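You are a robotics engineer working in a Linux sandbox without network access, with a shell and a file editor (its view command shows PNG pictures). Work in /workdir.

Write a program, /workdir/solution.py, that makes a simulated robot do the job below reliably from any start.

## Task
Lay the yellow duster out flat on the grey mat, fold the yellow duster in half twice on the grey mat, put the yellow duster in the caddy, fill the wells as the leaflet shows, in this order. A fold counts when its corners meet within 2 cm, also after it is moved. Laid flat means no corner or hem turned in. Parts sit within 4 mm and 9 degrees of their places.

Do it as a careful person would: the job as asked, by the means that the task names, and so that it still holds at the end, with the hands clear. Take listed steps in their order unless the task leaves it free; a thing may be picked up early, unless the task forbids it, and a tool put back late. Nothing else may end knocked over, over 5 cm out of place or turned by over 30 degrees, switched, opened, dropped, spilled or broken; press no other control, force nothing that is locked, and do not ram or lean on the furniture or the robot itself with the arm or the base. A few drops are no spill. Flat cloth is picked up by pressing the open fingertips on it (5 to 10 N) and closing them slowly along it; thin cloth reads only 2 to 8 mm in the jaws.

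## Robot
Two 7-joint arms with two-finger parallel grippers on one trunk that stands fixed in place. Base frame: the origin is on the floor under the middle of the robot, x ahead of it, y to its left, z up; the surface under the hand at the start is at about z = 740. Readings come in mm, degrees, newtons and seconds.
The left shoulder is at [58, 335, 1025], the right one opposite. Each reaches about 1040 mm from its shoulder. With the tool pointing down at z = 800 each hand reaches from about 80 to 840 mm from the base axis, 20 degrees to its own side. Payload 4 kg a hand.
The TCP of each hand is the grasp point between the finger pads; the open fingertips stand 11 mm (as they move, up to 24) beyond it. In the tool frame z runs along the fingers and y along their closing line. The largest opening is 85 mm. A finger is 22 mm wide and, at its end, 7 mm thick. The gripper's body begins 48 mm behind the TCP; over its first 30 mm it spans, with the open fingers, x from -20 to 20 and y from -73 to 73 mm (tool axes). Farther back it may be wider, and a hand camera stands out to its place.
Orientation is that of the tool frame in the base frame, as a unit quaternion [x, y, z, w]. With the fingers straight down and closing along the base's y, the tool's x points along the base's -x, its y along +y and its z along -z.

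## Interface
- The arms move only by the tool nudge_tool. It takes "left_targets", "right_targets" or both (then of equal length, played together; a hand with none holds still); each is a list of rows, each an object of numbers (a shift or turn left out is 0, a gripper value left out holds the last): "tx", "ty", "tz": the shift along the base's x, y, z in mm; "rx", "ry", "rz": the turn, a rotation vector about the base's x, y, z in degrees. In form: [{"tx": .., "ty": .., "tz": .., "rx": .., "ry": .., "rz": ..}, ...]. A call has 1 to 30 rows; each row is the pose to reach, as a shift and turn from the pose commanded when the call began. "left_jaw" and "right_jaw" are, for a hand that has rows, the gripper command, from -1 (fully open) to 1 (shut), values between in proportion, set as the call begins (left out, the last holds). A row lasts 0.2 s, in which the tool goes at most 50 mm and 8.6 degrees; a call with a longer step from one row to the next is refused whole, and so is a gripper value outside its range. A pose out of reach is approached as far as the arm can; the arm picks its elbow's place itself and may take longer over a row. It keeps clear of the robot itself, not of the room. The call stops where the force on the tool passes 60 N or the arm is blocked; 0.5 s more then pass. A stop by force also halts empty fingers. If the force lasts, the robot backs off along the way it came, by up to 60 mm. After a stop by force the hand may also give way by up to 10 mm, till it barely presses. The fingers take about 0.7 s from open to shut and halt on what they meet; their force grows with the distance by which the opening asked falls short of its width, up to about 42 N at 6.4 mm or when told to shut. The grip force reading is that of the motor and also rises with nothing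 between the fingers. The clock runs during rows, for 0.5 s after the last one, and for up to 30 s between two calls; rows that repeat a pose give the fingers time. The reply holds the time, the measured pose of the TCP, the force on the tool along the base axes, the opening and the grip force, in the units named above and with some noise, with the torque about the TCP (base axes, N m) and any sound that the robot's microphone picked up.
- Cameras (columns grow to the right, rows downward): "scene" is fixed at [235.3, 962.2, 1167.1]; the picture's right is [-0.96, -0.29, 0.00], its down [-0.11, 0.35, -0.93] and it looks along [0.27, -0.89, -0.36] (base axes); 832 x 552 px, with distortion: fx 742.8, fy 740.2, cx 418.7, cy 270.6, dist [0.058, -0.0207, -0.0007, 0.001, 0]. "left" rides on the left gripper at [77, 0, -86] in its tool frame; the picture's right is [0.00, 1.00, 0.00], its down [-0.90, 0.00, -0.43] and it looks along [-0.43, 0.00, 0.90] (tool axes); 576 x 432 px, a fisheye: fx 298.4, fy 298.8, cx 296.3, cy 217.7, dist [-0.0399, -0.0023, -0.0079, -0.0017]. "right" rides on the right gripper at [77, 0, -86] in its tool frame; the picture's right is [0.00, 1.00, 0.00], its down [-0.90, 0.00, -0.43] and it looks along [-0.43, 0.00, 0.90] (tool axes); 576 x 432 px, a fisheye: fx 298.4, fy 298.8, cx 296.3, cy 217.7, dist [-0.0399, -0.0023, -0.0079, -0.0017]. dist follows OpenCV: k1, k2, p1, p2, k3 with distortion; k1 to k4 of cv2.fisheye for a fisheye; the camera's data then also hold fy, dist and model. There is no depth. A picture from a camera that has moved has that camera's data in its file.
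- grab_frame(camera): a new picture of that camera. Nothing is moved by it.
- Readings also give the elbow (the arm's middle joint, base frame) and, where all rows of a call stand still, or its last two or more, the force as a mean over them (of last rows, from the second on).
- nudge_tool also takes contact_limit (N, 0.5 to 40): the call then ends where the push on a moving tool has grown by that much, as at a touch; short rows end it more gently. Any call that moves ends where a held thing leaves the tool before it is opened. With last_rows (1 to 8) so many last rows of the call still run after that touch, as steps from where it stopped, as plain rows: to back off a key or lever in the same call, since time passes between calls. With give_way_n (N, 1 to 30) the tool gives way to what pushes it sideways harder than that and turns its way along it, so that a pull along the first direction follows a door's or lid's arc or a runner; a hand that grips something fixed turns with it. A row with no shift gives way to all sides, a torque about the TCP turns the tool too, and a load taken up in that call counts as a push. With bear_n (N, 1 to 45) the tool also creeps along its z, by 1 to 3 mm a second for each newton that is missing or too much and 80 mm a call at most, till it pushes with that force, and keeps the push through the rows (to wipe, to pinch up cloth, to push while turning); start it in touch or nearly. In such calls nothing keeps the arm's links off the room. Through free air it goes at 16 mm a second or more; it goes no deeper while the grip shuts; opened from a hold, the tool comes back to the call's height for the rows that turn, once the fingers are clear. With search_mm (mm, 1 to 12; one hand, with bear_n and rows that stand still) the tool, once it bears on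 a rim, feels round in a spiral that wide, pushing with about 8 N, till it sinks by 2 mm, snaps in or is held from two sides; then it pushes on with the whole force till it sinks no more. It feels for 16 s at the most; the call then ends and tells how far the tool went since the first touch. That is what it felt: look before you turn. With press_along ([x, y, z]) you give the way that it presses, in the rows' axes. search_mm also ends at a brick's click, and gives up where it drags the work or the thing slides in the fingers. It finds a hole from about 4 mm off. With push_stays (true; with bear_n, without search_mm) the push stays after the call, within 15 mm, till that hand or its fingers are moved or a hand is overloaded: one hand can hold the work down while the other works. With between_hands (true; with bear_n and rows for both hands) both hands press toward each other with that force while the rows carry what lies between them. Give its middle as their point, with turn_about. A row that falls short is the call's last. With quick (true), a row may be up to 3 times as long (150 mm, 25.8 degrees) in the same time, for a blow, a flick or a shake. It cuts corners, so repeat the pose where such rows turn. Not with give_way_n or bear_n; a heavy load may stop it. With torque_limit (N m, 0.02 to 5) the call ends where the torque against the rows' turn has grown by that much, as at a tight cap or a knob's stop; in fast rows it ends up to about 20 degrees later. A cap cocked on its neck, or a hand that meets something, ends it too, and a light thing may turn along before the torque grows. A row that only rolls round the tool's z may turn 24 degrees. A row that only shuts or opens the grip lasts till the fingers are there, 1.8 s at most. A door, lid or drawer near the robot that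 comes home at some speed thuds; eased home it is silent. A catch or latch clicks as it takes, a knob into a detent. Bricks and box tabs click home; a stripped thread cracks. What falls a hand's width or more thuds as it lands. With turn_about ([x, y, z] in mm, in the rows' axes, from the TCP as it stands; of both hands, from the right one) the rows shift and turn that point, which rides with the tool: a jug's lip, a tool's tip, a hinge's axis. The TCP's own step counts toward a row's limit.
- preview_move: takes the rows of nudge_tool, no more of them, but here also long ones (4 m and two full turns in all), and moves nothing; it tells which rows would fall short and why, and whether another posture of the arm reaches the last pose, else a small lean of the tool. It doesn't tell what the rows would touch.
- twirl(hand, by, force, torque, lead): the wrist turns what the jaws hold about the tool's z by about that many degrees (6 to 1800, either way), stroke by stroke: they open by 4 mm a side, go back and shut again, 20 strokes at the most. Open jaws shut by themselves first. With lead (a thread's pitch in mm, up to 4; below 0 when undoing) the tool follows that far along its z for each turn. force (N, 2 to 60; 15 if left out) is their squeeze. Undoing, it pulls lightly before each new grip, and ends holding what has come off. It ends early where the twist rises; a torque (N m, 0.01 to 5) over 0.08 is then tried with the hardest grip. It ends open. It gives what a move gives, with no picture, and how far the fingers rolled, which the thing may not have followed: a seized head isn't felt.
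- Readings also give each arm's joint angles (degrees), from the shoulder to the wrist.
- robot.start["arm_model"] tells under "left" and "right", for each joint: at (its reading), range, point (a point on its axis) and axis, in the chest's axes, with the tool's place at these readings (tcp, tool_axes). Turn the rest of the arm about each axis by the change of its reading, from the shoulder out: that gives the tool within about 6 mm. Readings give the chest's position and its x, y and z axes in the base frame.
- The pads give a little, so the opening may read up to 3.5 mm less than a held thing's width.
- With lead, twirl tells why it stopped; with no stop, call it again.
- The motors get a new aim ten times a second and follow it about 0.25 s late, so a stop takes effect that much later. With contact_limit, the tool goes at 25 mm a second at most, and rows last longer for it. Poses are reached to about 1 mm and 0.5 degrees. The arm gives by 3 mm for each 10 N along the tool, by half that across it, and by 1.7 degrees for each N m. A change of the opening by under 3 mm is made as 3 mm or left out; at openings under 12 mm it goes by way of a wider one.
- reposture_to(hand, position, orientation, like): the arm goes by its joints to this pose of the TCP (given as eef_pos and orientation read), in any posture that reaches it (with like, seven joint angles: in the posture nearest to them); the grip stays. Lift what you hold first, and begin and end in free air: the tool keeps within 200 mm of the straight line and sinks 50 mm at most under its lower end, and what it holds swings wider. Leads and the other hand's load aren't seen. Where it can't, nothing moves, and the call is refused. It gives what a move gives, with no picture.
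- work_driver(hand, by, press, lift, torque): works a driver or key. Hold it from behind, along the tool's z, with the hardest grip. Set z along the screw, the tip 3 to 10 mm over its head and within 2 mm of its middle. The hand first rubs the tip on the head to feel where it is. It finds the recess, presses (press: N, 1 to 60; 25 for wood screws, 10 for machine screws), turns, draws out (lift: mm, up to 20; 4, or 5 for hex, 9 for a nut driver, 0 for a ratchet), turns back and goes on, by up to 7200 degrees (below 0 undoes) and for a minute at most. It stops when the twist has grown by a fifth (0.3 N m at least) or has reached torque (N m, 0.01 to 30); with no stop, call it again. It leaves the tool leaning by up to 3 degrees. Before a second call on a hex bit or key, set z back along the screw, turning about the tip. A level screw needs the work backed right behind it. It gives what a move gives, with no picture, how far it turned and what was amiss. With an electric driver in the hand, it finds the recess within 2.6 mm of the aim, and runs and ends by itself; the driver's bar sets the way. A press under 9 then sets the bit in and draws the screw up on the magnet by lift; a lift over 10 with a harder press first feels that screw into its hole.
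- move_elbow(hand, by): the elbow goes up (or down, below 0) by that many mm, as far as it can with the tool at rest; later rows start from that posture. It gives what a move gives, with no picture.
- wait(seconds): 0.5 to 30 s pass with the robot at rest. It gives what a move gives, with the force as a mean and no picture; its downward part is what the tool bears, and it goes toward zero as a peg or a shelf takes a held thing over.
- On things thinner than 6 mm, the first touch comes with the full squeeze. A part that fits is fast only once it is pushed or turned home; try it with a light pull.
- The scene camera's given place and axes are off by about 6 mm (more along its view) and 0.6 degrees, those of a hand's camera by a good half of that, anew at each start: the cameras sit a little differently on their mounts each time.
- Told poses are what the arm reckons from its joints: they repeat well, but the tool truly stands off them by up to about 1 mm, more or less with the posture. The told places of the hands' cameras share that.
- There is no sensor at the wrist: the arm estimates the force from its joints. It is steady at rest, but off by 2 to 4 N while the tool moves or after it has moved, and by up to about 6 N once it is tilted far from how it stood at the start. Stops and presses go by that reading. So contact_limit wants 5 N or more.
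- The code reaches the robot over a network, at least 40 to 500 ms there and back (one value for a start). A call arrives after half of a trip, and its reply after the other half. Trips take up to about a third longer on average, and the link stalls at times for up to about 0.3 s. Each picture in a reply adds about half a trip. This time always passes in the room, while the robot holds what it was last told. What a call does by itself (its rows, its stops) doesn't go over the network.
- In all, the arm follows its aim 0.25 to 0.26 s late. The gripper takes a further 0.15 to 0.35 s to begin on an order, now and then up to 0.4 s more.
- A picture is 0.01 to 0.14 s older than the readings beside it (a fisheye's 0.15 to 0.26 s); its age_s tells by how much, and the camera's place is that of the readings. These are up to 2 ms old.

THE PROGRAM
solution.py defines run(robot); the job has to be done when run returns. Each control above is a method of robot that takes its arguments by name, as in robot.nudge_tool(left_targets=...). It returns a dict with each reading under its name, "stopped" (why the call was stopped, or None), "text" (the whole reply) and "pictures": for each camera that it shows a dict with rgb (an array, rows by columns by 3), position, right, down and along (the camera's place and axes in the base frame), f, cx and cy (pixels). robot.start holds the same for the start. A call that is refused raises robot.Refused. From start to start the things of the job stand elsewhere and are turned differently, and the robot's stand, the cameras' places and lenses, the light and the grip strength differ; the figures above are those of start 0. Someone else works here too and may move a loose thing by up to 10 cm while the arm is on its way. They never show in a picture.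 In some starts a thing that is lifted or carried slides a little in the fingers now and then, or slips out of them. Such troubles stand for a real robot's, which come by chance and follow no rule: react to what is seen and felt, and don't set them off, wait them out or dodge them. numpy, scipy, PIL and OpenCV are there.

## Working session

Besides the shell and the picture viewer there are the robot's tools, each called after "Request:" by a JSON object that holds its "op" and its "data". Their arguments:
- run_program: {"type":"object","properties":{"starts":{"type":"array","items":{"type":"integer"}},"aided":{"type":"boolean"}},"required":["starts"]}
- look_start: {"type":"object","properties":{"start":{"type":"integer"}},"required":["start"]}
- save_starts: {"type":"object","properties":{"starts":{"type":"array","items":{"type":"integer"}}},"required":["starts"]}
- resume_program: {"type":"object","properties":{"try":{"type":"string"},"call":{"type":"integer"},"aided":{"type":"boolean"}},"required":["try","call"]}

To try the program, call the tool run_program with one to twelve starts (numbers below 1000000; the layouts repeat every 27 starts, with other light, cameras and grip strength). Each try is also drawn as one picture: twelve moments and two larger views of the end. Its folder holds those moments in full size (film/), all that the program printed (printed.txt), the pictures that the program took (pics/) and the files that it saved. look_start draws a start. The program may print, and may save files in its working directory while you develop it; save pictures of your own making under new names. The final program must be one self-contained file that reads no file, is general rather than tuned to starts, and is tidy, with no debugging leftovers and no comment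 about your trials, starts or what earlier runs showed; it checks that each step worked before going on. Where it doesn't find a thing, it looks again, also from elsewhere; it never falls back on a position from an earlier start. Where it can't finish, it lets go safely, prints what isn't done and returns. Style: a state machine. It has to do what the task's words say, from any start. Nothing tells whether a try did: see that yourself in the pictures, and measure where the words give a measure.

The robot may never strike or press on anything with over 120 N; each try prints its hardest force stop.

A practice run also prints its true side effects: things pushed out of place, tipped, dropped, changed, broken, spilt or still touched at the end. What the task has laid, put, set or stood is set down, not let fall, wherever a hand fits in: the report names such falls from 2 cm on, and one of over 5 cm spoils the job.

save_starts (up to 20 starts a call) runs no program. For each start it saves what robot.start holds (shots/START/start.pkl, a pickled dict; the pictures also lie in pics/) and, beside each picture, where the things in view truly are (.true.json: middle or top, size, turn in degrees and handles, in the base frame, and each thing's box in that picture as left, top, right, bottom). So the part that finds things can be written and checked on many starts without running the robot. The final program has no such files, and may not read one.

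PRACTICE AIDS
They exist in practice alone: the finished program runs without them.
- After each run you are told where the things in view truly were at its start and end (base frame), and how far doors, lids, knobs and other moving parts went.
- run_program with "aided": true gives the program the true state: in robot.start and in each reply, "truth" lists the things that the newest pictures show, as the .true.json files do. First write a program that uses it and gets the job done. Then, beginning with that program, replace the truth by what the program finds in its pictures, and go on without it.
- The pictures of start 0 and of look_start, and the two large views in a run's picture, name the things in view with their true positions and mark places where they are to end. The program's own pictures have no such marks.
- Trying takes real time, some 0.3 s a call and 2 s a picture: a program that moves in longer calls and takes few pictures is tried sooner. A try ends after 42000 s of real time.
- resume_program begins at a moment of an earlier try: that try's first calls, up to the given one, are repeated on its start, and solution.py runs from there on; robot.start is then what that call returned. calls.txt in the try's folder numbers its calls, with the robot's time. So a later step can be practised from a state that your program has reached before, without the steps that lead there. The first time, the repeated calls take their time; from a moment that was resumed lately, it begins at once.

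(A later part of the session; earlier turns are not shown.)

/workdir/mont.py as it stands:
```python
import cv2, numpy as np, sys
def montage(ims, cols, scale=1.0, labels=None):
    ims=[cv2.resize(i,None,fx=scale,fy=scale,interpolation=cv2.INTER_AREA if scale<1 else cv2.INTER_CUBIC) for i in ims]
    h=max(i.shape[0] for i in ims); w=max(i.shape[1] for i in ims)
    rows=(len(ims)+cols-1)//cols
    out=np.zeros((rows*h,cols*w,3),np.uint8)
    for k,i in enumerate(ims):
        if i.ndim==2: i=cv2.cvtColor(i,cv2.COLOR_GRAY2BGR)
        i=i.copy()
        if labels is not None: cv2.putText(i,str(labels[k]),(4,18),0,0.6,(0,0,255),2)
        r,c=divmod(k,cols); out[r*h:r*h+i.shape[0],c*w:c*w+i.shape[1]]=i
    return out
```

```bash
cd /workdir; cat src/c_mat.py src/d_duster.py
```

```text
# ---------------------------------------------------------------- seeing the mat

MAT_HALF, MAT_SEEN_HALF, MAT_Z = 180.0, 179.3, TABLE_Z + 4
SIDES = np.array([[1.0, 0, 0], [0, 1, 0], [-1, 0, 0], [0, -1, 0]])


def is_table(tint):
    return (tint[..., 0] < -0.27) & (np.abs(tint[..., 1] + 0.05) < 0.14)


def is_mat(tint):
    return (np.abs(tint[..., 0] + 0.05) < 0.11) & (tint[..., 1] > 0.03)


def is_yellow(tint):
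    return (tint[..., 1] < -0.33) & (np.abs(tint[..., 0] - 0.15) < 0.2)


def grid(frame, xs, ys, z=0.0):
    return frame.world(np.stack(np.meshgrid(xs, ys, [z], indexing="ij"), -1)[:, :, 0])


def find_edges(view, points, normals, inside, outside, reach):
    """Search along the normals for a change from one tint to another.

    Returns which points have such an edge, and the pixels of these edges.
    """
    steps = np.arange(-reach - 6, reach + 6.1, 0.5)
    rgb, tint, clear = view.sample(points[:, None] + normals[:, None] * steps[:, None], view.rgb, view.tint, view.clear)
    inner, outer = inside(tint) & (clear > 0.99), outside(tint) & (clear > 0.99)
    found, places = np.zeros(len(points), bool), []
    for i in range(len(points)):
        match = np.convolve(inner[i], np.r_[np.zeros(17), np.ones(8)], "valid") * np.convolve(outer[i], np.r_[np.ones(8), np.zeros(17)], "valid")
        if match.max() < 56:
            continue
        best = np.flatnonzero(match == match.max())
        k = int(np.median(best[np.abs(best - best[np.abs(best - len(match) / 2).argmin()]) < 12])) + 12
        before, after = rgb[i, k - 12:k - 7].mean(0), rgb[i, k + 8:k + 13].mean(0)
        share = (rgb[i, k - 7:k + 8] - after) @ (before - after) / max((before - after) @ (before - after), 1.0)
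        found[i] = True
        places.append(points[i] + normals[i] * (steps[k - 7] - 0.25 + 0.5 * np.clip(share, -0.15, 1.15).sum()))
    return found, view.project(np.reshape(places, (-1, 3)))


def guess_mat(views):
    """The best place for a grey square with green table around it, or None."""
    best, cell = (0.45, None), 5.0
    xs, ys = np.arange(100, 1000, cell), np.arange(-600, 500, cell)
    for yaw in range(-44, 45, 4):
        frame = Frame([0, 0, MAT_Z], yaw)
        grey, green = np.zeros((2, len(xs), len(ys)), np.float32)
        for view in views:
            tint, clear = view.sample(grid(frame, xs, ys), view.tint, view.clear)
            grey, green = np.maximum(grey, is_mat(tint) * clear), np.maximum(green, is_table(tint) * clear)
        size = int(2 * MAT_HALF / cell) + 1
        inner, outer = ((size + k, size + k) for k in (-2, 6))
        ring = cv2.boxFilter(green, -1, outer, normalize=False) - cv2.boxFilter(green, -1, (size, size), normalize=False)
        score = (cv2.blur(grey - 3 * green, inner) + 2 * ring / (outer[0] ** 2 - size ** 2)) / 3
        i, j = np.unravel_index(score.argmax(), score.shape)
        if score[i, j] > best[0]:
            best = score[i, j], Frame(frame.at(xs[i], ys[j]), yaw)
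    return best[1]


def mat_edges(view, mat, reach):
    """The mat's outline in the view: pixels, their height, and the outward direction in the mat's frame."""
    along = np.linspace(-165, 165, 23)
    sides = np.repeat(SIDES, len(along), 0)
    points = sides * MAT_HALF + np.cross(UP, sides) * np.tile(along, 4)[:, None]
    points[sides @ mat.local(view.placed()[0]) > MAT_HALF, 2] = TABLE_Z - MAT_Z
    found, pixels = find_edges(view, mat.world(points), sides @ mat.axes, is_mat, is_table, reach)
    return pixels, points[found, 2] + MAT_Z, sides[found]


def pad_edges(view):
    """The borders of the open fingers' dark pads: pixels, and for each a point, the way and the inward side in the tool frame."""
    lines = [([x, y, z], UP, [-np.sign(x), 0, 0]) for x in (13.5, -10.2) for y in (-42.25, 42.25) for z in range(4, -21, -6)]
    lines += [([x, y, 10.2], SIDES[0], -UP) for x in range(-4, 9, 3) for y in (-42.25, 42.25)]
    points, ways, inward = (np.array(part, float) for part in zip(*lines))
    pixels, ahead, within = (view.project(view.pose[0] + (points + by) @ view.pose[1].T) for by in (0, ways, inward))
    along = unit(ahead - pixels)
    across = along[:, ::-1] * [1, -1]
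    across *= np.sign(((pixels - within) * across).sum(1))[:, None]
    steps, grey = np.arange(-9, 9.1, 0.25), view.rgb.mean(2)
    profiles = sum(cv2.remap(grey, np.float32((pixels + k * along)[:, None] + across[:, None] * steps[:, None]), None, cv2.INTER_LINEAR)
                   for k in range(-3, 4)) / 7
    slope = gaussian_filter1d(profiles, 3, axis=1, order=1)
    peaks = (slope[:, 1:-1] > np.maximum(slope[:, :-2], 1.0)) & (slope[:, 1:-1] >= slope[:, 2:])
    pixels += across * steps[peaks.argmax(1) + 1, None]
    return [part[peaks.any(1)] for part in (pixels, points, ways, inward)]


def pad_gaps(view, edges, mount):
    pixels, points, ways, inward = edges
    place, rays = view.rays(pixels, mount)
    normals = unit(np.cross(rays @ view.pose[1], ways))
    return ((points - (place - view.pose[0]) @ view.pose[1]) * normals).sum(1) * np.sign((normals * inward).sum(1))


def robust(gaps):
    """Residuals in which outliers count for little."""
    return gaps / (1 + gaps ** 2) ** 0.4


def fit_mat(views, mat, cameras=()):
    """Fit the mat's frame to its outline in the views; with it the given cameras' mounts, from views with open fingers."""
    spread = np.tile([2.5, 2.5, 4.0, 0.25, 0.25, 0.25], len(cameras))
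    for reach, with_pads in ((16, False), (5, True)):
        edges = [mat_edges(view, mat, reach) for view in views]
        pads = [(view, pad_edges(view)) for view in views if with_pads and view.camera in cameras]
        counts = (np.concatenate([edge[2] for edge in edges]) @ SIDES.T > 0.5).sum(0)
        if min(counts[0] + counts[2], counts[1] + counts[3]) < 6:
            raise Setback("the mat's edges are not in view")

        def misfit(x):
            frame, mounts = Frame([x[0], x[1], MAT_Z], x[2]), dict(zip(cameras, x[3:].reshape(-1, 6)))
            gaps = [3 * pad_gaps(view, pad, mounts[view.camera]) for view, pad in pads]
            for view, (pixels, z, sides) in zip(views, edges):
                points = view.ground(pixels, z, mounts.get(view.camera))
                gaps.append(((frame.local(points) * sides).sum(1) - MAT_SEEN_HALF) * 400 / norm(points - view.told_place))
            return np.r_[robust(np.concatenate(gaps)), x[3:] / spread]

        x = least_squares(misfit, np.concatenate([mat.origin[:2], [mat.yaw]] + [camera.mount for camera in cameras])).x
        mat = Frame([x[0], x[1], MAT_Z], x[2])
        for camera, mount in zip(cameras, x[3:].reshape(-1, 6)):
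            camera.mount = mount
    return mat
# ---------------------------------------------------------------- seeing the duster

DUSTER = 302.0


class Patch:
    """The largest yellow patch on a level of a frame, seen from above. Its points are in that frame."""

    def __init__(self, views, frame, xs, ys, z=1.0):
        xs, ys = np.arange(*xs, 1.0), np.arange(*ys, 1.0)
        cells = grid(frame, xs, ys, z)
        yellow, known = np.zeros((2, len(xs), len(ys)), bool)
        for view in views:
            tint, clear = view.sample(cells, view.tint, view.clear)
            yellow |= is_yellow(tint) & (clear > 0.99) & ~known
            known |= clear > 0.99
        known[[0, -1]] = known[:, [0, -1]] = False
        solid = cv2.morphologyEx(np.uint8(yellow), cv2.MORPH_OPEN, np.ones((3, 3), np.uint8))
        contours = cv2.findContours(solid, cv2.RETR_EXTERNAL, cv2.CHAIN_APPROX_NONE)[0]
        contour = max(contours, key=cv2.contourArea, default=None)
        if contour is None or cv2.contourArea(contour) < 1500:
            raise Setback("the duster is not in view")
        j, i = contour[:, 0].T
        self.frame, self.area = frame, cv2.contourArea(contour)
        self.outline = np.c_[xs[i], ys[j], np.full(len(i), z)]
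        self.is_edge = cv2.erode(np.uint8(known), np.ones((5, 5), np.uint8))[i, j] > 0
        self.edge = self.outline[self.is_edge]
        centre, size, angle = cv2.minAreaRect(np.float32(self.outline[:, :2]))
        self.centre, self.yaw = np.array([*centre, z]), wrap(2 * 2 * angle) / 4
        self.size = np.ptp(self.outline @ toward(self.yaw)), np.ptp(self.outline @ toward(self.yaw + 90))

    def corner(self, angle):
        """The corner that points toward the angle, or None where it is hidden."""
        way = toward(angle)
        tip = (self.outline @ way).argmax()
        if not self.is_edge[norm(self.outline - self.outline[tip]) < 6].all():
            return None
        return self.outline[tip] + 1.5 * way

    def corners(self, yaw=None):
        """Far right, far left, near left and near right."""
        yaw = self.yaw if yaw is None else yaw
        return [self.corner(yaw + angle) for angle in (-45, 45, 135, 225)]

    def extent(self, angle, low, high):
        """How far the edge lies toward the angle, in the band from low to high across it. None where hidden."""
        along, across = self.outline @ toward(angle), self.outline @ np.abs(toward(angle + 90))
        ends = []
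        for middle in np.arange(low, high + 1, 2.0):
            band = np.flatnonzero(np.abs(across - middle) < 1)
            if len(band) and self.is_edge[band[along[band].argmax()]]:
                ends.append(along[band].max() + 0.5)
        return float(np.median(ends)) if len(ends) > 2 else None
```

```bash
cd /workdir; cat src/h_cloth.py src/y_job.py; cat dev/log.py; cat build.py st.sh
```

```text
# ---------------------------------------------------------------- handling the duster

PINCH = 46.0
HEM = 14.0
PRESS = {"bear_n": 7, "press_along": [0, 0, -1]}
SIGN = {LEFT: 1, RIGHT: -1}


def pad_at(point, tool, opening, outward):
    """The pose that has the outer pad's end over the point, the finger's lowest edge at its height."""
    across = tool[:, 1] * np.sign(tool[:, 1] @ outward)
    lift = max(0.0, -7 * across[2]) + 11 * abs(tool[2, 0])
    return point - tool[:, 2] * tip_length(opening) - across * opening / 2 + UP * lift, tool


class ClothHands(Rig):
    """The grips for cloth."""

    def press(self, hands):
        for _ in range(4):
            self.hold(hands, rows=3, **PRESS)
            if all(self.force(hand)[2] > PRESS["bear_n"] - 2.5 for hand in hands):
                return
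        raise Setback("the fingertips found nothing to press on")

    def check_grip(self, hands, least=0.6):
        for hand in hands:
            if self.opening(hand) < least:
                raise Setback(f"the {hand} hand does not hold the duster")

    def pinch(self, places):
        """Press the open fingertips on the cloth and close them slowly along it. Places are points with tools."""
        self.go({hand: [tips_on(point + UP * z, tool, PINCH) for z in (30, 2)] for hand, (point, tool) in places.items()})
        self.press(places)
        for opening in np.linspace(PINCH, 13, 8)[1:]:
            self.hold(places, dict.fromkeys(places, opening), **PRESS)
        self.shift(dict.fromkeys(places, UP * 1.2))
        for _ in range(2):
            self.hold(places, dict.fromkeys(places, 0))
        self.check_grip(places, 1.0)

    def wipe(self, shifts, jaws=None):
        """Slide the fingertips along the cloth, pressing on it."""
        shares = (0.3, 0.7, 1, 1)
        self.nudge({hand: [{"tx": by[0] * k, "ty": by[1] * k} for k in shares] for hand, by in shifts.items()}, jaws, **PRESS)

    def scoop(self, edges, inward, tools, openings):
        """Slide a finger under the layers that stand over the mat's edge, and shut on them.

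        Edges are points at the foot of the mat's edge; tools(hand, share) leans the finger in by that share.
        """
        def poses(way, z, share=1.0, opening=99):
            return {hand: pad_at(edge + inward * way + UP * z, tools(hand, share), min(opening, openings[hand]), -inward)
                    for hand, edge in edges.items()}

        def path(*steps):
            return {hand: [poses(*step)[hand] for step in steps] for hand in edges}

        self.go(path((-14, 20), (-14, -0.3)), jaws=openings, step=8)
        self.go(path((-1, -0.3)), step=1.5)
        self.go(path((2, 4), (12, 13), (19, 15)), step=1.5)
        for opening, z, share in ((32, 14, 0.6), (20, 12, 0.2), (12, 11, 0), (0, 11, 0)):
            self.move(poses(19, z, share, opening), dict.fromkeys(edges, opening), step=3, swing=3)
        self.hold(edges, dict.fromkeys(edges, 0))
        self.check_grip(edges, 1.0)

    def carry(self, paths, **options):
        """Move with the cloth in the hands, and check that it is still there."""
        stopped = self.move(paths, **{"swing": 5, **options})
        self.check_grip(paths)
        if stopped:
            raise Setback(f"a move with the duster was stopped: {stopped}")


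class DusterSteps:
    """The states that bring the duster from the table into the caddy."""

    def park(self, *hands):
        self.rig.fly({hand: (self.mat.at(-80, SIGN[hand] * 290, 240), self.mat.tool(180 - SIGN[hand] * 50)) for hand in hands})

    def see_mat_top(self):
        """The duster on the mat, seen by the left hand with the right one out of the way."""
        self.park(RIGHT)
        view = self.rig.look_at(LEFT, self.mat.at(-25, -15), 90, 380)
        return Patch([view], self.mat, (-280, 280), (-280, 280))

    def find_duster(self):
        """Look for the duster beside the mat, from more places until its left corners are seen."""
        views, aim = [], self.mat.at(160, -310)
        for yaw, distance in ((290, 400), (200, 400), (120, 400), (200, 480)):
            views.append(self.rig.look_at(RIGHT, aim, yaw, distance))
            try:
                patch = Patch(views[::-1], self.mat, (-300, 600), (-620, 300), -3)
            except Setback:
                aim = self.mat.at(0, -150)
                continue
            aim = self.mat.world(patch.centre)
            if all(corner is not None for corner in patch.corners()[1:3]) and patch.is_edge.mean() > 0.85:
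                self.duster = patch
                return self.lay_flat
        raise Setback("the duster's corners were not found")

    def pinch_corner(self, hand, corner, angle, inset, tool):
        """Look at the corner again from close by, then pinch at the inset from it."""
        rig, mat = self.rig, self.mat
        rig.fly({hand: tips_on(mat.world(corner + inset) + UP * 70, tool, PINCH)}, {hand: PINCH})
        near = [(value - 70, value + 70) for value in corner[:2]]
        seen = Patch([rig.look(hand)], mat, *near, corner[2]).corner(angle)
        if seen is not None and norm(seen - corner) > 25:
            raise Setback("the duster has been moved")
        point = mat.world((corner if seen is None else seen) + inset)
        rig.pinch({hand: (point + UP * 2, tool)})
        return point

    def lay_flat(self):
        """Pinch the two left corners, let the duster hang out beside the mat and draw it down onto it."""
        rig, mat = self.rig, self.mat
        far, near = self.duster.corners()[1:3]
        yaw, deep, edge = heading(far - near), PINCH / 2 + 11, DUSTER / 2
        along, inward = toward(yaw), toward(yaw - 90)
        insets = {RIGHT: -along * HEM + inward * deep, LEFT: along * deep + inward * HEM}
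        ends = {RIGHT: mat.at(edge - HEM, edge - deep - PINCH / 2, 1), LEFT: mat.at(deep + PINCH / 2 - edge, edge - HEM, 1)}

        def tool(hand, lean, turned):
            return attitude(mat.yaw + turned + (90 if hand == LEFT else 180), lean * toward(mat.yaw + turned - (90 if hand == LEFT else 0)))

        leans = {LEFT: 48, RIGHT: rig.roomy(RIGHT, range(10, 62, 2), lambda lean: [
            tips_at(mat.world(far + insets[RIGHT]) + UP * 80, tool(RIGHT, lean, yaw)),
            tips_at(ends[RIGHT] + UP * 40, tool(RIGHT, lean, 0))], 8)}
        rig.fly({LEFT: tips_at(mat.at(-20, mat.local(mat.world(near))[1] + 290, 190), tool(LEFT, 48, yaw))})
        grips = {RIGHT: self.pinch_corner(RIGHT, far, yaw + 45, insets[RIGHT], tool(RIGHT, leans[RIGHT], yaw))}
        slack = -toward(mat.yaw + yaw) * 20 + UP * 8
        rig.shift({RIGHT: slack})
        grips[RIGHT] += slack
        grips[LEFT] = self.pinch_corner(LEFT, near, yaw + 135, insets[LEFT], tool(LEFT, 48, yaw))

        hung = {LEFT: ends[LEFT] - mat.ey * 312 + UP * 300, RIGHT: ends[RIGHT] - mat.ey * 270 + UP * 258}
        rig.carry({hand: [tips_on(grips[hand] + (hung[hand] - grips[hand]) * [t, t, t ** 0.7], tool(hand, leans[hand], yaw * (1 - t)), 0)
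                          for t in np.linspace(0, 1, 9)[1:]] for hand in HANDS}, step=25)
        low = {LEFT: 38, RIGHT: leans[RIGHT]}
        rig.carry({hand: [tips_on(point, tool(hand, lean, 0), 0) for point, lean in (
            (hung[hand] + mat.ey * 20 - UP * 30, leans[hand]), (ends[hand] - mat.ey * 45 + UP * 45, low[hand]),
            (ends[hand] - mat.ey * 8 + UP * 22, low[hand]), (ends[hand] - mat.ey * 8 + UP * 3, low[hand]))] for hand in HANDS}, step=20)
        rig.press(HANDS)
        rig.wipe({LEFT: -mat.ex * PINCH / 2, RIGHT: mat.ey * PINCH / 2}, dict.fromkeys(HANDS, PINCH + 2))
        rig.wipe(dict.fromkeys(HANDS, mat.ey * 8))
        return self.check_flat

    def check_flat(self):
        self.duster = self.see_mat_top()
        return self.fold_once

    def fold_once(self):
        """Lift the duster by the middles of its side edges and lay it down double, hems at the mat's near edge."""
        rig, mat, patch = self.rig, self.mat, self.duster
        corners = patch.corners()
        middles = {LEFT: (corners[1] + corners[2]) / 2, RIGHT: (corners[0] + corners[3]) / 2}
        for hand, middle in middles.items():
            middle[1] = SIGN[hand] * (patch.extent(90 * SIGN[hand], middle[0] - 25, middle[0] + 25) - 16)
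        crease = middles[LEFT] - middles[RIGHT]
        places = {hand: (mat.world(middles[hand]), mat.tool(heading(crease) + (0 if hand == LEFT else 180))) for hand in HANDS}
        rig.fly({hand: tips_at(point + UP * 60, tool) for hand, (point, tool) in places.items()}, dict.fromkeys(HANDS, PINCH))
        rig.pinch(places)

        right = -MAT_HALF - 5 + (middles[RIGHT] - corners[0]) @ unit(crease)
        sides = {RIGHT: right, LEFT: right + norm(crease)}

        def spine(hand, x, z, lean=10):
            return tips_at(mat.at(x, sides[hand], z), mat.tool(180 - 90 * SIGN[hand], -lean))

        rig.carry({hand: [(rig.pose(hand)[0] + UP * 100, rig.pose(hand)[1]), spine(hand, -231, 161)] for hand in HANDS}, step=20)
        rig.carry({hand: [spine(hand, *way) for way in ((-221, 124), (-151, 82), (-90, 28), (-70, 10))] for hand in HANDS}, step=10)
        pull = dict.fromkeys(HANDS, -70.0)
        for _ in range(4):
            hems = {hand: Patch([rig.look(hand)], mat, (-250, -100), (sides[hand] - 90, sides[hand] + 90), -1).extent(
                180, sides[hand] - 25 - 15 * SIGN[hand], sides[hand] + 25 - 15 * SIGN[hand]) for hand in HANDS}
            if None in hems.values():
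                raise Setback("the duster's hems are not in view")
            over = {hand: max(0.0, hems[hand] - MAT_HALF - 7) for hand in HANDS}
            if max(over.values()) < 1.5:
                break
            pull = {hand: pull[hand] + 0.9 * over[hand] for hand in HANDS}
            rig.carry({hand: spine(hand, pull[hand], 8) for hand in HANDS}, step=4)
        rig.move({hand: spine(hand, pull[hand] + 6, 6) for hand in HANDS}, dict.fromkeys(HANDS, 16), step=4)
        rig.go({hand: [spine(hand, pull[hand] + 30, 8), spine(hand, pull[hand] + 35, 80, 5)] for hand in HANDS}, step=10)
        return self.check_strip

    def check_strip(self):
        self.duster = self.see_mat_top()
        return self.fold_twice

    def fold_twice(self):
        """Scoop up the strip's right end and turn it over onto the left end."""
        rig, mat = self.rig, self.mat
        end = self.duster.extent(90, -170, -60)
        xs, yaws, openings = {LEFT: -167, RIGHT: -62}, {LEFT: 0, RIGHT: 180}, {LEFT: 56, RIGHT: 44}
        edges = {hand: mat.at(xs[hand], -MAT_HALF, -4) for hand in HANDS}
        out = {RIGHT: 0, LEFT: rig.roomy(LEFT, range(0, 36, 3), lambda lean: [
            pad_at(edges[LEFT] - mat.ey * 14 + UP * 30, mat.tool(0, lean, 8), 56, -mat.ey)], 0)}

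        def tool(hand, lean):
            return mat.tool(yaws[hand], out[hand], lean)

        def leaning_in(hand, share):
            return tool(hand, share * (8 if hand == LEFT else 10))

        hover = {hand: pad_at(edges[hand] - mat.ey * 14 + UP * 30, leaning_in(hand, 1), openings[hand], -mat.ey) for hand in HANDS}
        rig.fly({RIGHT: (hover[RIGHT][0] + UP * 80, hover[RIGHT][1])}, {RIGHT: openings[RIGHT]})
        rig.fly(hover, openings, TABLE_Z + 80)
        rig.scoop(edges, mat.ey, leaning_in, openings)

        back = {hand: rig.roomy(hand, (20, 15, 10, 5, 0), lambda lean: [tips_at(mat.at(xs[hand], end + 12, 22), tool(hand, -lean))])
                for hand in HANDS}

        def path(*steps):
            return {hand: [tips_at(mat.at(xs[hand], y, z), tool(hand, -share * back[hand])) for y, z, share in steps] for hand in HANDS}

        rig.carry(path((-140, 55, 0), (-90, 90, 0.25), (-30, 100, 0.5), (30, 85, 0.5),
                       (end - 45, 50, 0.75), (end - 19, 22, 1), (end - 14, 11, 1)), step=12)
        rig.move(path((end - 4, 12, 1)), dict.fromkeys(HANDS, 24), step=4)
        rig.go(path((end + 12, 22, 1), (end + 20, 100, 0.5)), step=12, swing=5)
        return self.check_packet

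    def check_packet(self):
        self.duster = self.see_mat_top()
        return None
# ---------------------------------------------------------------- the state machine

class Job(DusterSteps):
    """Each state is a method that returns the next one."""

    def __init__(self, robot):
        self.rig = ClothHands(robot)
        self.first_views = {hand: self.rig.view(hand, robot.start["pictures"][hand]) for hand in HANDS}
        self.mat = self.duster = None

    def survey(self):
        """Find the mat, and calibrate both hands' cameras on it."""
        rig, views = self.rig, list(self.first_views.values())
        for view in views:
            view.camera.balance([view])
        self.mat = guess_mat(views)
        if self.mat is None:
            raise Setback("the mat was not found")
        rig.repose(LEFT, rig.viewpoint(LEFT, self.mat.at(0, 330), 130, 330))
        rig.repose(RIGHT, rig.viewpoint(RIGHT, self.mat.origin, 150, 380))
        views += [rig.look(RIGHT), rig.look_at(RIGHT, self.mat.at(0, -30), 310, 350)]
        self.park(RIGHT)
        views += [rig.look_at(LEFT, self.mat.origin, yaw, distance) for yaw, distance in ((230, 380), (60, 340))]
        for camera in rig.cameras.values():
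            camera.balance([view for view in views if view.camera is camera])
        self.mat = fit_mat(views, self.mat, list(rig.cameras.values()))
        self.park(LEFT)
        return self.find_duster

    def run(self):
        state = self.survey
        while state:
            try:
                state = state()
            except Setback as setback:
                print(f"{state.__name__}: {setback}")
                return


def run(robot):
    Job(robot).run()
# dev logging
import pickle, functools
LOG=open('log.txt','w'); TRUTH={}; VIEWS=[]
def log(*a): print(*a,file=LOG,flush=True)
def note(r):
    for t in r.get('truth') or []: TRUTH[t['name']+('_top' if 'top' in t else '')]=t
class Spy:
    def __init__(s,robot): s.r=robot; s.start=robot.start; s.Refused=robot.Refused; s.n=0; note(robot.start)
    def __getattr__(s,name):
        def f(**k):
            r=getattr(s.r,name)(**k); s.n+=1; note(r)
            if name=='grab_frame': log(s.n,'look',k['camera'],rel())
            elif name!='preview_move':
                hs=[h for h in HANDS if h+'_targets' in k or k.get('hand')==h]
                log(s.n,name[:5],'t%.0f'%r['time'],*['%s p%s F%s w%.1f g%.0f q%s'%(h[0],np.round(r[h+'_eef_pos']).astype(int).tolist(),np.round(r[h+'_wrist_force']).astype(int).tolist(),r[h+'_width'],r[h+'_grip_force'],np.round(r[h+'_joint angles']).astype(int).tolist()) for h in hs],r['stopped'] or '',r.get('sound') or '')
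            return r
        return f
def rel():
    if 'yellow duster' not in TRUTH or 'grey mat' not in TRUTH: return ''
    t=TRUTH['grey mat']; m=JOB.mat if JOB and JOB.mat else Frame([*t['centre'][:2],744],wrap(t['yaw']+90)); d=TRUTH['yellow duster']
    return '%s top %d open %.2f'%(np.round(m.local(d['own_corners'])).astype(int).tolist(),d['top_z']-744,d['lies_open'])
JOB=None
def traced(f):
    @functools.wraps(f)
    def g(self,*a,**k):
        log('##',f.__name__,self.rig.robot.n,rel())
        pickle.dump(dict(state=f.__name__,cameras={h:(c.mount,c.gains) for h,c in self.rig.cameras.items()},mat=self.mat and (self.mat.origin,self.mat.yaw)),open('state.pkl','wb'))
        try: return f(self,*a,**k)
        except Setback as e: log('!!',f.__name__,e); raise
    return g
for name in 'survey find_duster lay_flat check_flat fold_once check_strip fold_twice check_packet stow check_stowed find_bottles fetch insert check_wells finish recover'.split():
    if hasattr(Job,name): setattr(Job,name,traced(getattr(Job,name)))
_view=Rig.view
def view(self,hand,picture):
    p=dict(picture); p['rgb']=cv2.imencode('.png',p['rgb'])[1]
    pickle.dump(dict(hand=hand,picture=p,pose=self.pose(hand),opening=self.opening(hand),truth=dict(TRUTH),mount=self.cameras[hand].mount,gains=self.cameras[hand].gains),open('view%03d%s.pkl'%(self.robot.n,hand[0]),'wb'))
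    return _view(self,hand,picture)
Rig.view=view
def run(robot):
    global JOB
    JOB=Job(Spy(robot)); JOB.run(); log('## end',JOB.rig.robot.n,rel())
"""python build.py [devfile ...]  -> solution.py (src/[a-y]_*.py, then dev files)"""
import glob,sys
parts=[open(f).read().strip('\n') for f in sorted(glob.glob('/workdir/src/[a-y]_*.py'))]
open('/workdir/lib.py','w').write('\n\n\n'.join(parts)+'\n')
parts+=[open(f).read().strip('\n') for f in sys.argv[1:]]
open('/workdir/solution.py','w').write('\n\n\n'.join(parts)+'\n')
#!/bin/bash
# states of each start of a run
for d in $(ls -d runs/$1_start* | sort -V); do s=${d##*start}; echo "== $s ($((s%27)))"; grep -E "${2:-^(## (check|end|fold|lay)|!!)}" $d/log.txt | cut -c1-${3:-150}; done
```

```bash
cd /workdir; cat runs/013_start11/solution.py | tail -120; ls runs | tail -30
```

```text
import sys; sys.path.insert(0,'/workdir')
from devlib import *
def run(robot):
    b=Bot(robot)
    C=b.duster(); M=np.array(b.truth['grey mat']['centre']); my=wrap(b.truth['grey mat']['yaw']+90)
    ex=hdir(my); ey=hdir(my+90); M[2]=745
    e=unit((C[1]-C[2])*[1,1,0]); th=heading(e); n=np.cross(e,UP)
    gl=C[2]+30*e+14*n; gl[2]=741
    gr=C[1]-14*e+30*n; gr[2]=741
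    tl=M+ey*(151-14)-ex*(151-49); tr=M+ey*(151-49)+ex*(151-14)
    ll=max(48,minlean('left',gl,th-85)); lr=max(minlean('right',gr,th),minlean('right',tr+ey*30,my)); print('leans',ll,lr)
    RL=tool(90+th,ll,th-90); RR=tool(th-180,lr,th)
    travel(b,right=(gr+[-60,0,200],RR),left=([520,gl[1]+280,950],RL))
    pinch(b,{'right':(gr,RR)})
    b.go(right=(b.pose('right')[0]-e*17+UP*8,None),left=(gl+[0,80,90],RL)); b.show('left'); b.show('right')
    pinch(b,{'left':(gl,RL)})
    b.look('right'); b.look('left'); b.duster()
    gr=gr-e*17
    back=-ey*(175+151-14)
    def poses(pl,pr,a):
        Rl=tool(90+a,ll,a-90); Rr=tool(a-180,lr,a)
        return (tcp(pl,Rl,0),Rl),(tcp(pr,Rr,0),Rr)
    hl=tl+back+UP*300; hr=tr+back+ey*35+UP*265
    P=[]
    for t in np.linspace(0,1,9)[1:]:
        k=np.array([t,t,t**0.7]); P.append(poses(gl+(hl-gl)*k,gr+(hr-gr)*k,th+(my-th)*t))
    b.go(left=[p[0] for p in P],right=[p[1] for p in P],step=25,turn=5); b.show('left','up'); b.show('right','up')
    b.look('scene'); b.look('left'); b.duster()
    P=[poses(hl+ey*20-UP*30,hr+ey*20-UP*30,my),poses(tl-ey*45+UP*35,tr-ey*45+UP*25,my),poses(tl-ey*8+UP*3,tr-ey*8+UP*3,my)]
    b.go(left=[p[0] for p in P],right=[p[1] for p in P],step=20,turn=5); b.show('left','down'); b.show('right','down')
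    b.look('scene'); b.look('left'); b.look('right'); b.duster()
    press(b,['left','right'],7)
    a={h+'_targets':[dict(tx=float(d[0]*k),ty=float(d[1]*k)) for k in (.3,.7,1,1)] for h,d in (('left',-ex*19),('right',ey*19))}
    b.note(robot.nudge_tool(**a,left_jaw=jaw(40),right_jaw=jaw(40),bear_n=7,press_along=[0,0,-1])); b.show('right','open');b.show('left','open')
    b.look('left'); b.look('right'); b.duster()
    drag(b,{'left':ey*8,'right':ey*8},7,2)
    rise(b,SH,60)
    b.look('left'); b.look('right')
    view(b,M); print(M,my)
065_start4
066_start27
066_start28
066_start29
066_start30
066_start32
066_start33
066_start34
066_start35
066_start36
066_start37
066_start38
066_start40
067_start41
067_start43
067_start44
067_start46
067_start47
067_start48
067_start49
067_start50
067_start51
067_start52
067_start53
068_start54
068_start58
068_start62
068_start65
068_start69
068_start73
```

```bash
cd /workdir; cut -c1-260 runs/068_start62/log.txt | sed -n 14,80p
```

```text
12 nudge t50 r p[726, -295, 1038] F[0, -1, -1] w85.1 g0 q[-4, 47, -23, 40, 19, 86, 99]  
13 look right [[380, -401, -3], [269, -120, -2], [-10, -237, -3], [102, -492, 21]] top 21 open 1.00
## lay_flat 13 [[380, -401, -3], [269, -120, -2], [-10, -237, -3], [102, -492, 21]] top 21 open 1.00
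14 nudge t54 l p[607, 64, 950] F[-1, -2, 0] w85.1 g0 q[-15, 39, -34, 98, -46, 29, 98]  
15 nudge t58 r p[898, -168, 836] F[1, 0, -1] w46.4 g0 q[7, 73, -11, 26, 4, 55, 13]  
16 look right [[380, -401, -3], [269, -120, -2], [-10, -237, -3], [102, -492, 21]] top 21 open 1.00
17 nudge t60 r p[899, -168, 770] F[1, 1, 0] w46.1 g0 q[6, 77, -11, 29, 4, 47, 13]  
18 nudge t61 r p[898, -167, 764] F[0, 0, 5] w46.4 g0 q[6, 77, -10, 29, 4, 46, 13]  
19 nudge t62 r p[899, -169, 764] F[0, -1, 6] w41.6 g1 q[6, 77, -10, 30, 4, 46, 13]  
20 nudge t63 r p[900, -170, 765] F[1, -2, 6] w36.0 g2 q[6, 77, -10, 30, 4, 46, 13]  
21 nudge t65 r p[900, -171, 765] F[1, 0, 6] w31.7 g2 q[6, 77, -10, 30, 4, 46, 13]  
22 nudge t66 r p[901, -170, 766] F[0, 0, 8] w27.2 g1 q[6, 77, -10, 29, 4, 46, 13]  
23 nudge t68 r p[901, -170, 766] F[0, 0, 8] w22.4 g2 q[6, 77, -10, 30, 4, 46, 13]  
24 nudge t69 r p[900, -169, 766] F[1, -1, 8] w17.9 g1 q[6, 76, -10, 30, 4, 46, 13]  
25 nudge t70 r p[900, -170, 766] F[2, -2, 7] w13.1 g1 q[6, 77, -10, 30, 4, 46, 13]  
26 nudge t71 r p[900, -169, 766] F[2, 0, 5] w13.1 g1 q[6, 77, -10, 30, 4, 46, 13]  
27 nudge t77 r p[900, -169, 767] F[2, 0, 6] w3.2 g4 q[6, 77, -11, 30, 4, 46, 13]  
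28 nudge t78 r p[900, -169, 767] F[2, 0, 6] w3.2 g3 q[6, 77, -11, 30, 4, 46, 13]  
29 nudge t79 r p[880, -174, 768] F[2, 2, 0] w1.6 g34 q[5, 72, -10, 40, 4, 41, 13]  
30 nudge t82 l p[651, -236, 834] F[0, -1, 1] w46.4 g0 q[26, 62, -18, 66, -42, 17, 76]  
31 look left [[389, -365, -3], [249, -139, -3], [-10, -227, -3], [120, -491, 13]] top 13 open 0.97
32 nudge t84 l p[652, -236, 768] F[-1, -1, 0] w46.4 g0 q[24, 70, -25, 65, -41, 12, 82]  
33 nudge t85 l p[652, -236, 763] F[-3, 0, 6] w46.4 g1 q[23, 71, -26, 65, -41, 12, 82]  
34 nudge t86 l p[653, -236, 764] F[-2, 0, 7] w40.8 g1 q[23, 71, -26, 65, -41, 11, 82]  
35 nudge t88 l p[654, -235, 764] F[-2, -1, 7] w36.5 g1 q[23, 71, -25, 65, -41, 12, 82]  
36 nudge t89 l p[654, -235, 765] F[-1, -1, 7] w31.7 g1 q[23, 71, -25, 65, -41, 11, 82]  
37 nudge t90 l p[654, -235, 765] F[-1, -2, 7] w27.2 g2 q[23, 71, -26, 65, -41, 12, 82]  
38 nudge t91 l p[654, -235, 765] F[-1, -2, 8] w22.7 g1 q[23, 71, -26, 65, -41, 11, 82]  
39 nudge t93 l p[654, -235, 765] F[-1, -1, 7] w17.9 g2 q[23, 71, -26, 65, -41, 11, 82]  
40 nudge t94 l p[654, -235, 765] F[-1, -1, 7] w12.5 g1 q[23, 71, -26, 65, -41, 11, 83]  
41 nudge t95 l p[654, -235, 765] F[0, -2, 6] w12.5 g1 q[23, 71, -26, 65, -41, 11, 82]  
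42 nudge t100 l p[654, -234, 764] F[1, -1, 4] w1.9 g5 q[23, 71, -26, 65, -41, 11, 82]  
43 nudge t101 l p[654, -234, 764] F[1, -1, 4] w1.9 g5 q[23, 71, -26, 65, -41, 11, 82]  
44 nudge t106 l p[534, -169, 1064] F[-1, -2, 0] w1.9 g5 q[18, 38, -23, 70, -33, 51, 74] r p[764, -184, 1029] F[0, 2, 1] w1.6 g34 q[16, 39, 3, 59, 6, 55, -18]  
45 nudge t111 l p[540, 131, 773] F[-1, 0, 2] w1.9 g5 q[-15, 55, -25, 98, -33, 35, 119] r p[769, 78, 775] F[2, 2, -1] w1.6 g35 q[39, 72, 11, 39, 9, 47, -43]  
46 nudge t112 l p[541, 131, 771] F[-1, -1, 5] w1.9 g5 q[-15, 55, -25, 98, -33, 35, 119] r p[770, 78, 770] F[-1, 0, 7] w1.6 g35 q[39, 72, 11, 38, 9, 47, -43]  
47 nudge t114 l p[518, 131, 769] F[0, -2, 1] w48.3 g0 q[-16, 54, -27, 103, -34, 31, 121] r p[770, 101, 767] F[1, -1, 4] w48.8 g1 q[40, 76, 11, 30, 8, 52, -44]  
48 nudge t116 l p[517, 136, 768] F[-2, -5, 7] w48.3 g0 q[-17, 55, -27, 103, -33, 32, 122] r p[771, 107, 767] F[1, -3, 7] w49.6 g3 q[40, 77, 12, 27, 8, 54, -44]  
## check_flat 48 [[159, -152, 1], [134, 130, 2], [-142, 154, 1], [-143, -145, 3]] top 23 open 0.96
49 nudge t120 r p[546, -292, 980] F[2, 3, -1] w48.8 g0 q[-3, 28, -11, 82, 5, 70, 40]  
50 nudge t122 l p[586, -27, 1022] F[0, 0, 1] w48.3 g0 q[33, 44, -2, 45, 2, 86, 54]  
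51 look left [[159, -151, 1], [133, 130, 1], [-141, 154, 1], [-143, -145, 3]] top 24 open 0.96
## fold_once 51 [[159, -151, 1], [133, 130, 1], [-141, 154, 1], [-143, -145, 3]] top 24 open 0.96
```

```bash
cd /workdir; ls runs/068_start62 runs/068_start62/film runs/068_start62/pics | head -80; cat pics.py; cat sv.py
```

```text
runs/068_start62:
calls.txt
film
film.png
log.txt
pics
printed.txt
solution.py
state.pkl
view000l.pkl
view000r.pkl
view003r.pkl
view005r.pkl
view008l.pkl
view010l.pkl
view013r.pkl
view016r.pkl
view031l.pkl
view051l.pkl

runs/068_start62/film:
00_0s.png
01_23s.png
02_28s.png
03_42s.png
04_54s.png
05_60s.png
06_70s.png
07_77s.png
08_88s.png
09_101s.png
10_111s.png
11_123s.png

runs/068_start62/pics:
000_left.json
000_left.png
000_right.json
000_right.png
000_scene.json
000_scene.png
005_right.json
005_right.png
008_right.json
008_right.png
012_left.json
012_left.png
015_left.json
015_left.png
019_right.json
019_right.png
023_right.json
023_right.png
043_left.json
043_left.png
068_left.json
068_left.png
import sys,glob
from mont import *
run=sys.argv[1]
lo=int(sys.argv[2]) if len(sys.argv)>2 else 1; hi=int(sys.argv[3]) if len(sys.argv)>3 else 9999
cols=int(sys.argv[4]) if len(sys.argv)>4 else 4; sc=float(sys.argv[5]) if len(sys.argv)>5 else 0.8
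cam=sys.argv[6] if len(sys.argv)>6 else ''
fs=[f for f in sorted(glob.glob(f'runs/{run}*/pics/*.png')) if lo<=int(f.split('/')[-1].split('_')[0])<=hi and cam in f.split('/')[-1]]
ims=[cv2.imread(f) for f in fs]
ims=[cv2.resize(i,(576,382),interpolation=cv2.INTER_AREA) if i.shape[1]>576 and cam!='scene' else i for i in ims]
cv2.imwrite('v/a.png',montage(ims,cols,sc,[f.split('/')[1].split('start')[-1]+' '+f.split('/')[-1][:-4] for f in fs])); print(len(fs))
import glob,pickle,cv2,numpy as np
from lib import *
from mont import montage
np.set_printoptions(precision=2,suppress=True,linewidth=170)
def surveys(): return sorted(glob.glob('/workdir/runs/*/survey.pkl'),key=lambda f:int(f.split('start')[1].split('/')[0])%27)
def load(f):
    d=pickle.load(open(f,'rb')); mounts={h:Camera() for h in HANDS}; views=[]
    for e in d['log']:
        p=dict(e['picture']); p['rgb']=cv2.imdecode(p['rgb'],1)
        v=View(p,mounts[e['hand']],e['pose'],e['opening']); v.tag=e['tag']; v.hand=e['hand']; views.append(v)
    for h in HANDS: mounts[h].balance([v for v in views if v.hand==h])
    return int(f.split('start')[1].split('/')[0]),views,d['truth'],mounts
def tframe(T,name='grey mat',z=744):
    t=T[name]; return Frame([*t['centre'][:2],z],wrap(t['yaw']+90))
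def show(ims,cols,scale=1,labels=None): cv2.imwrite('/workdir/v/a.png',montage([np.clip(i[...,::-1] if i.ndim==3 else i,0,255).astype(np.uint8) for i in ims],cols,scale,labels))
```

```bash
cd /workdir; python -c "
import cv2
from mont import montage
fs=['runs/068_start62/pics/023_right.png','runs/068_start62/pics/043_left.png','runs/068_start62/pics/068_left.png','runs/068_start62/film/09_101s.png','runs/068_start62/film/10_111s.png','runs/068_start62/film/11_123s.png']
ims=[cv2.resize(cv2.imread(f),(576,432)) for f in fs]
cv2.imwrite('v/a.png',montage(ims,3,1,None))
"
```

```text
(no output)
```

View /workdir/v/a.png

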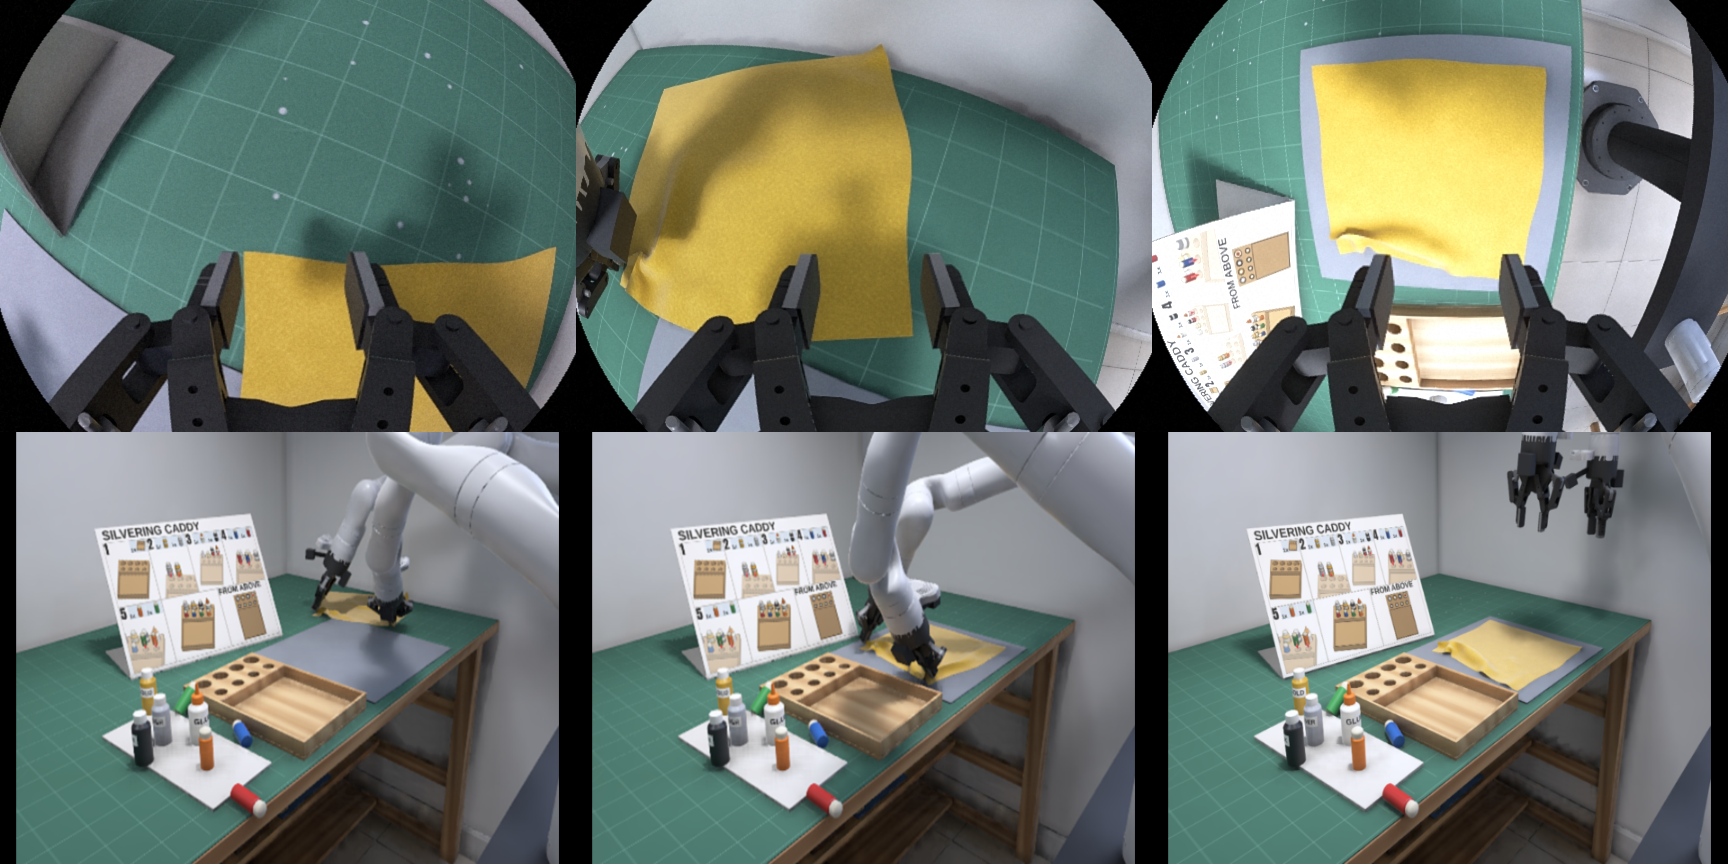

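```bash
cd /workdir; awk '/^def (pinch|press|drag)\(/{p=1;print;next} /^def /{p=0} p' devlib.py; cut -c1-170 runs/013_start11/printed.txt | head -40; sed -n 20,50p runs/068_start62/calls.txt | cut -c1-200
```

```text
def pinch(b,goals,w0=25,F=7,**kw):
    """goals: hand -> (tip point on surface, R)"""
    def at(dz): return {h:(g-R[:,2]*23+UP*dz,R) for h,(g,R) in goals.items()}
    a,c=at(40),at(9)
    b.go(**{h:[a[h],c[h]] for h in goals},jaws={h:w0 for h in goals})
    b.hold({h:None for h in goals},4,bear_n=F,press_along=[0,0,-1])
    for h in goals: b.show(h,'bear')
    b.hold({h:0 for h in goals},2,bear_n=F,press_along=[0,0,-1])
    for h in goals: b.show(h,'close')
def press(b,hands,F=7):
    for k in range(4):
        b.hold({h:None for h in hands},3,bear_n=F,press_along=[0,0,-1])
        if all(b.r[h+'_wrist_force'][2]>F-2.5 for h in hands): break
def pinch(b,goals,w0=35,F=7,**kw):
    def at(dz): return {h:(g-R[:,2]*tiplen(w0)+UP*dz,R) for h,(g,R) in goals.items()}
    a,c=at(40),at(2)
    b.go(**{h:[a[h],c[h]] for h in goals},jaws={h:w0 for h in goals})
    press(b,goals,F)
    for h in goals: b.show(h,'bear')
    b.hold({h:0 for h in goals},2,bear_n=F,press_along=[0,0,-1])
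    for h in goals: b.show(h,'close')
SH={'left':np.array([60,335,1025.]),'right':np.array([60,-335,1025.])}
def pinch(b,goals,w0=38,F=7,**kw):
    def at(dz): return {h:(tcp(g,R,w0)+UP*dz,R) for h,(g,R) in goals.items()}
    a,c=at(40),at(2)
    b.go(**{h:[a[h],c[h]] for h in goals},jaws={h:w0 for h in goals})
    press(b,goals,F)
    for h in goals: b.show(h,'bear')
    b.hold({h:0 for h in goals},2,bear_n=F,press_along=[0,0,-1])
    for h in goals: b.show(h,'close')
def drag(b,shifts,F=5,n=4):
    a={h+'_targets':[dict(tx=float(d[0]*k/n),ty=float(d[1]*k/n)) for k in range(1,n+1)] for h,d in shifts.items()}
    return b.note(b.robot.nudge_tool(**a,bear_n=F,press_along=[0,0,-1]))
   duster [[940.0, -536.0, 741.0], [815.0, -261.0, 742.0], [538.0, -385.0, 741.0], [680.0, -540.0, 749.0]] open 0.98 top 754.0
leans 48 10
3 bear right t 8.3 p [820.7, -291.0, 765.4] F [-2.2, -0.2, 5.7] w 38.1 g 0.9 q [1.3, 73.9, 0.6, 29.3, -5.1, 67.4, 24.6] 
4 close right t 10.7 p [821.5, -288.3, 766.6] F [-0.5, 2.1, 7.3] w 1.5 g 38.6 q [1.5, 73.8, 0.7, 29.3, -5.0, 67.2, 24.3] 
5  left t 12.6 p [570.8, -306.1, 830.4] F [0.4, 0.0, 0.1] w 85.2 g 0.0 q [35.3, 60.8, -20.9, 72.0, -23.3, 4.8, 49.8] 
5  right t 12.6 p [803.8, -297.5, 767.6] F [1.3, -0.8, -0.7] w 1.5 g 38.7 q [0.9, 69.9, 0.4, 38.2, -4.8, 62.6, 25.2] 
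7 bear left t 15.8 p [567.8, -377.8, 764.1] F [0.5, 1.6, 5.8] w 38.4 g 0.2 q [43.8, 72.2, -15.6, 56.6, -23.6, 6.6, 45.9] 
8 close left t 21.8 p [569.7, -378.7, 764.7] F [1.7, -0.2, 7.0] w 2.1 g 9.9 q [43.9, 72.3, -15.6, 56.5, -23.7, 6.0, 45.7] 
   duster [[943.0, -503.0, 741.0], [806.0, -281.0, 741.0], [556.0, -379.0, 742.0], [686.0, -529.0, 747.0]] open 0.89 top 756.0
11 up left t 26.8 p [502.4, -268.4, 1062.0] F [0.4, -0.9, -0.8] w 2.1 g 9.7 q [28.6, 41.2, -25.5, 65.5, -21.0, 41.6, 55.0] 
11 up right t 26.8 p [750.6, -265.1, 1034.5] F [1.3, 1.2, -2.4] w 1.5 g 38.5 q [6.7, 51.8, 5.6, 28.1, -4.4, 90.3, -0.1] 
   duster [[755.0, -280.0, 752.0], [757.0, -252.0, 1001.0], [494.0, -259.0, 1032.0], [462.0, -294.0, 780.0]] open 0.16 top 1053.0
14 down left t 32.9 p [483.5, 32.1, 772.2] F [1.7, -2.5, -1.8] w 2.1 g 10.2 q [-23.4, 68.1, -51.1, 111.4, -14.4, 7.8, 100.6] 
14 down right t 32.9 p [732.3, 4.3, 774.8] F [0.9, 0.3, 0.3] w 1.5 g 37.9 q [30.2, 70.4, 7.6, 35.7, -3.0, 64.5, -23.1] 
   duster [[754.0, -253.0, 745.0], [739.0, 18.0, 745.0], [475.0, 39.0, 745.0], [452.0, -252.0, 745.0]] open 0.94 top 765.0
19 open right t 36.9 p [731.3, 21.5, 768.8] F [0.5, -2.2, 2.9] w 41.1 g 0.9 q [31.3, 73.0, 7.8, 30.7, -3.0, 67.2, -24.6] 
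19 open left t 36.9 p [464.5, 29.4, 767.7] F [1.6, -0.9, 6.0] w 39.9 g 0.0 q [-23.6, 68.9, -51.9, 115.1, -14.0, 3.3, 100.4] 
   duster [[753.0, -251.0, 745.0], [736.0, 47.0, 745.0], [439.0, 39.0, 745.0], [452.0, -251.0, 745.0]] open 1.0 top 752.0
   duster [[754.0, -247.0, 745.0], [736.0, 54.0, 746.0], [439.0, 46.0, 745.0], [454.0, -250.0, 745.0]] open 1.0 top 749.0
[ 595. -100.  745.] 4.0
20 63.4 s nudge_tool
21 64.9 s nudge_tool
22 66.2 s nudge_tool
23 67.5 s nudge_tool
24 68.8 s nudge_tool
25 70.1 s nudge_tool
26 71.0 s nudge_tool
27 76.6 s nudge_tool
28 77.5 s nudge_tool
29 78.9 s nudge_tool
30 82.3 s nudge_tool
31 82.9 s grab_frame
32 84.1 s nudge_tool
33 85.4 s nudge_tool
34 86.5 s nudge_tool
35 87.8 s nudge_tool
36 88.9 s nudge_tool
37 90.1 s nudge_tool
38 91.4 s nudge_tool
39 92.7 s nudge_tool
40 94.0 s nudge_tool
41 94.9 s nudge_tool
42 100.5 s nudge_tool
43 101.4 s nudge_tool
44 105.5 s nudge_tool
45 111.0 s nudge_tool
46 112.2 s nudge_tool
47 114.2 s nudge_tool
48 115.7 s nudge_tool
49 119.7 s nudge_tool
50 122.5 s nudge_tool
```

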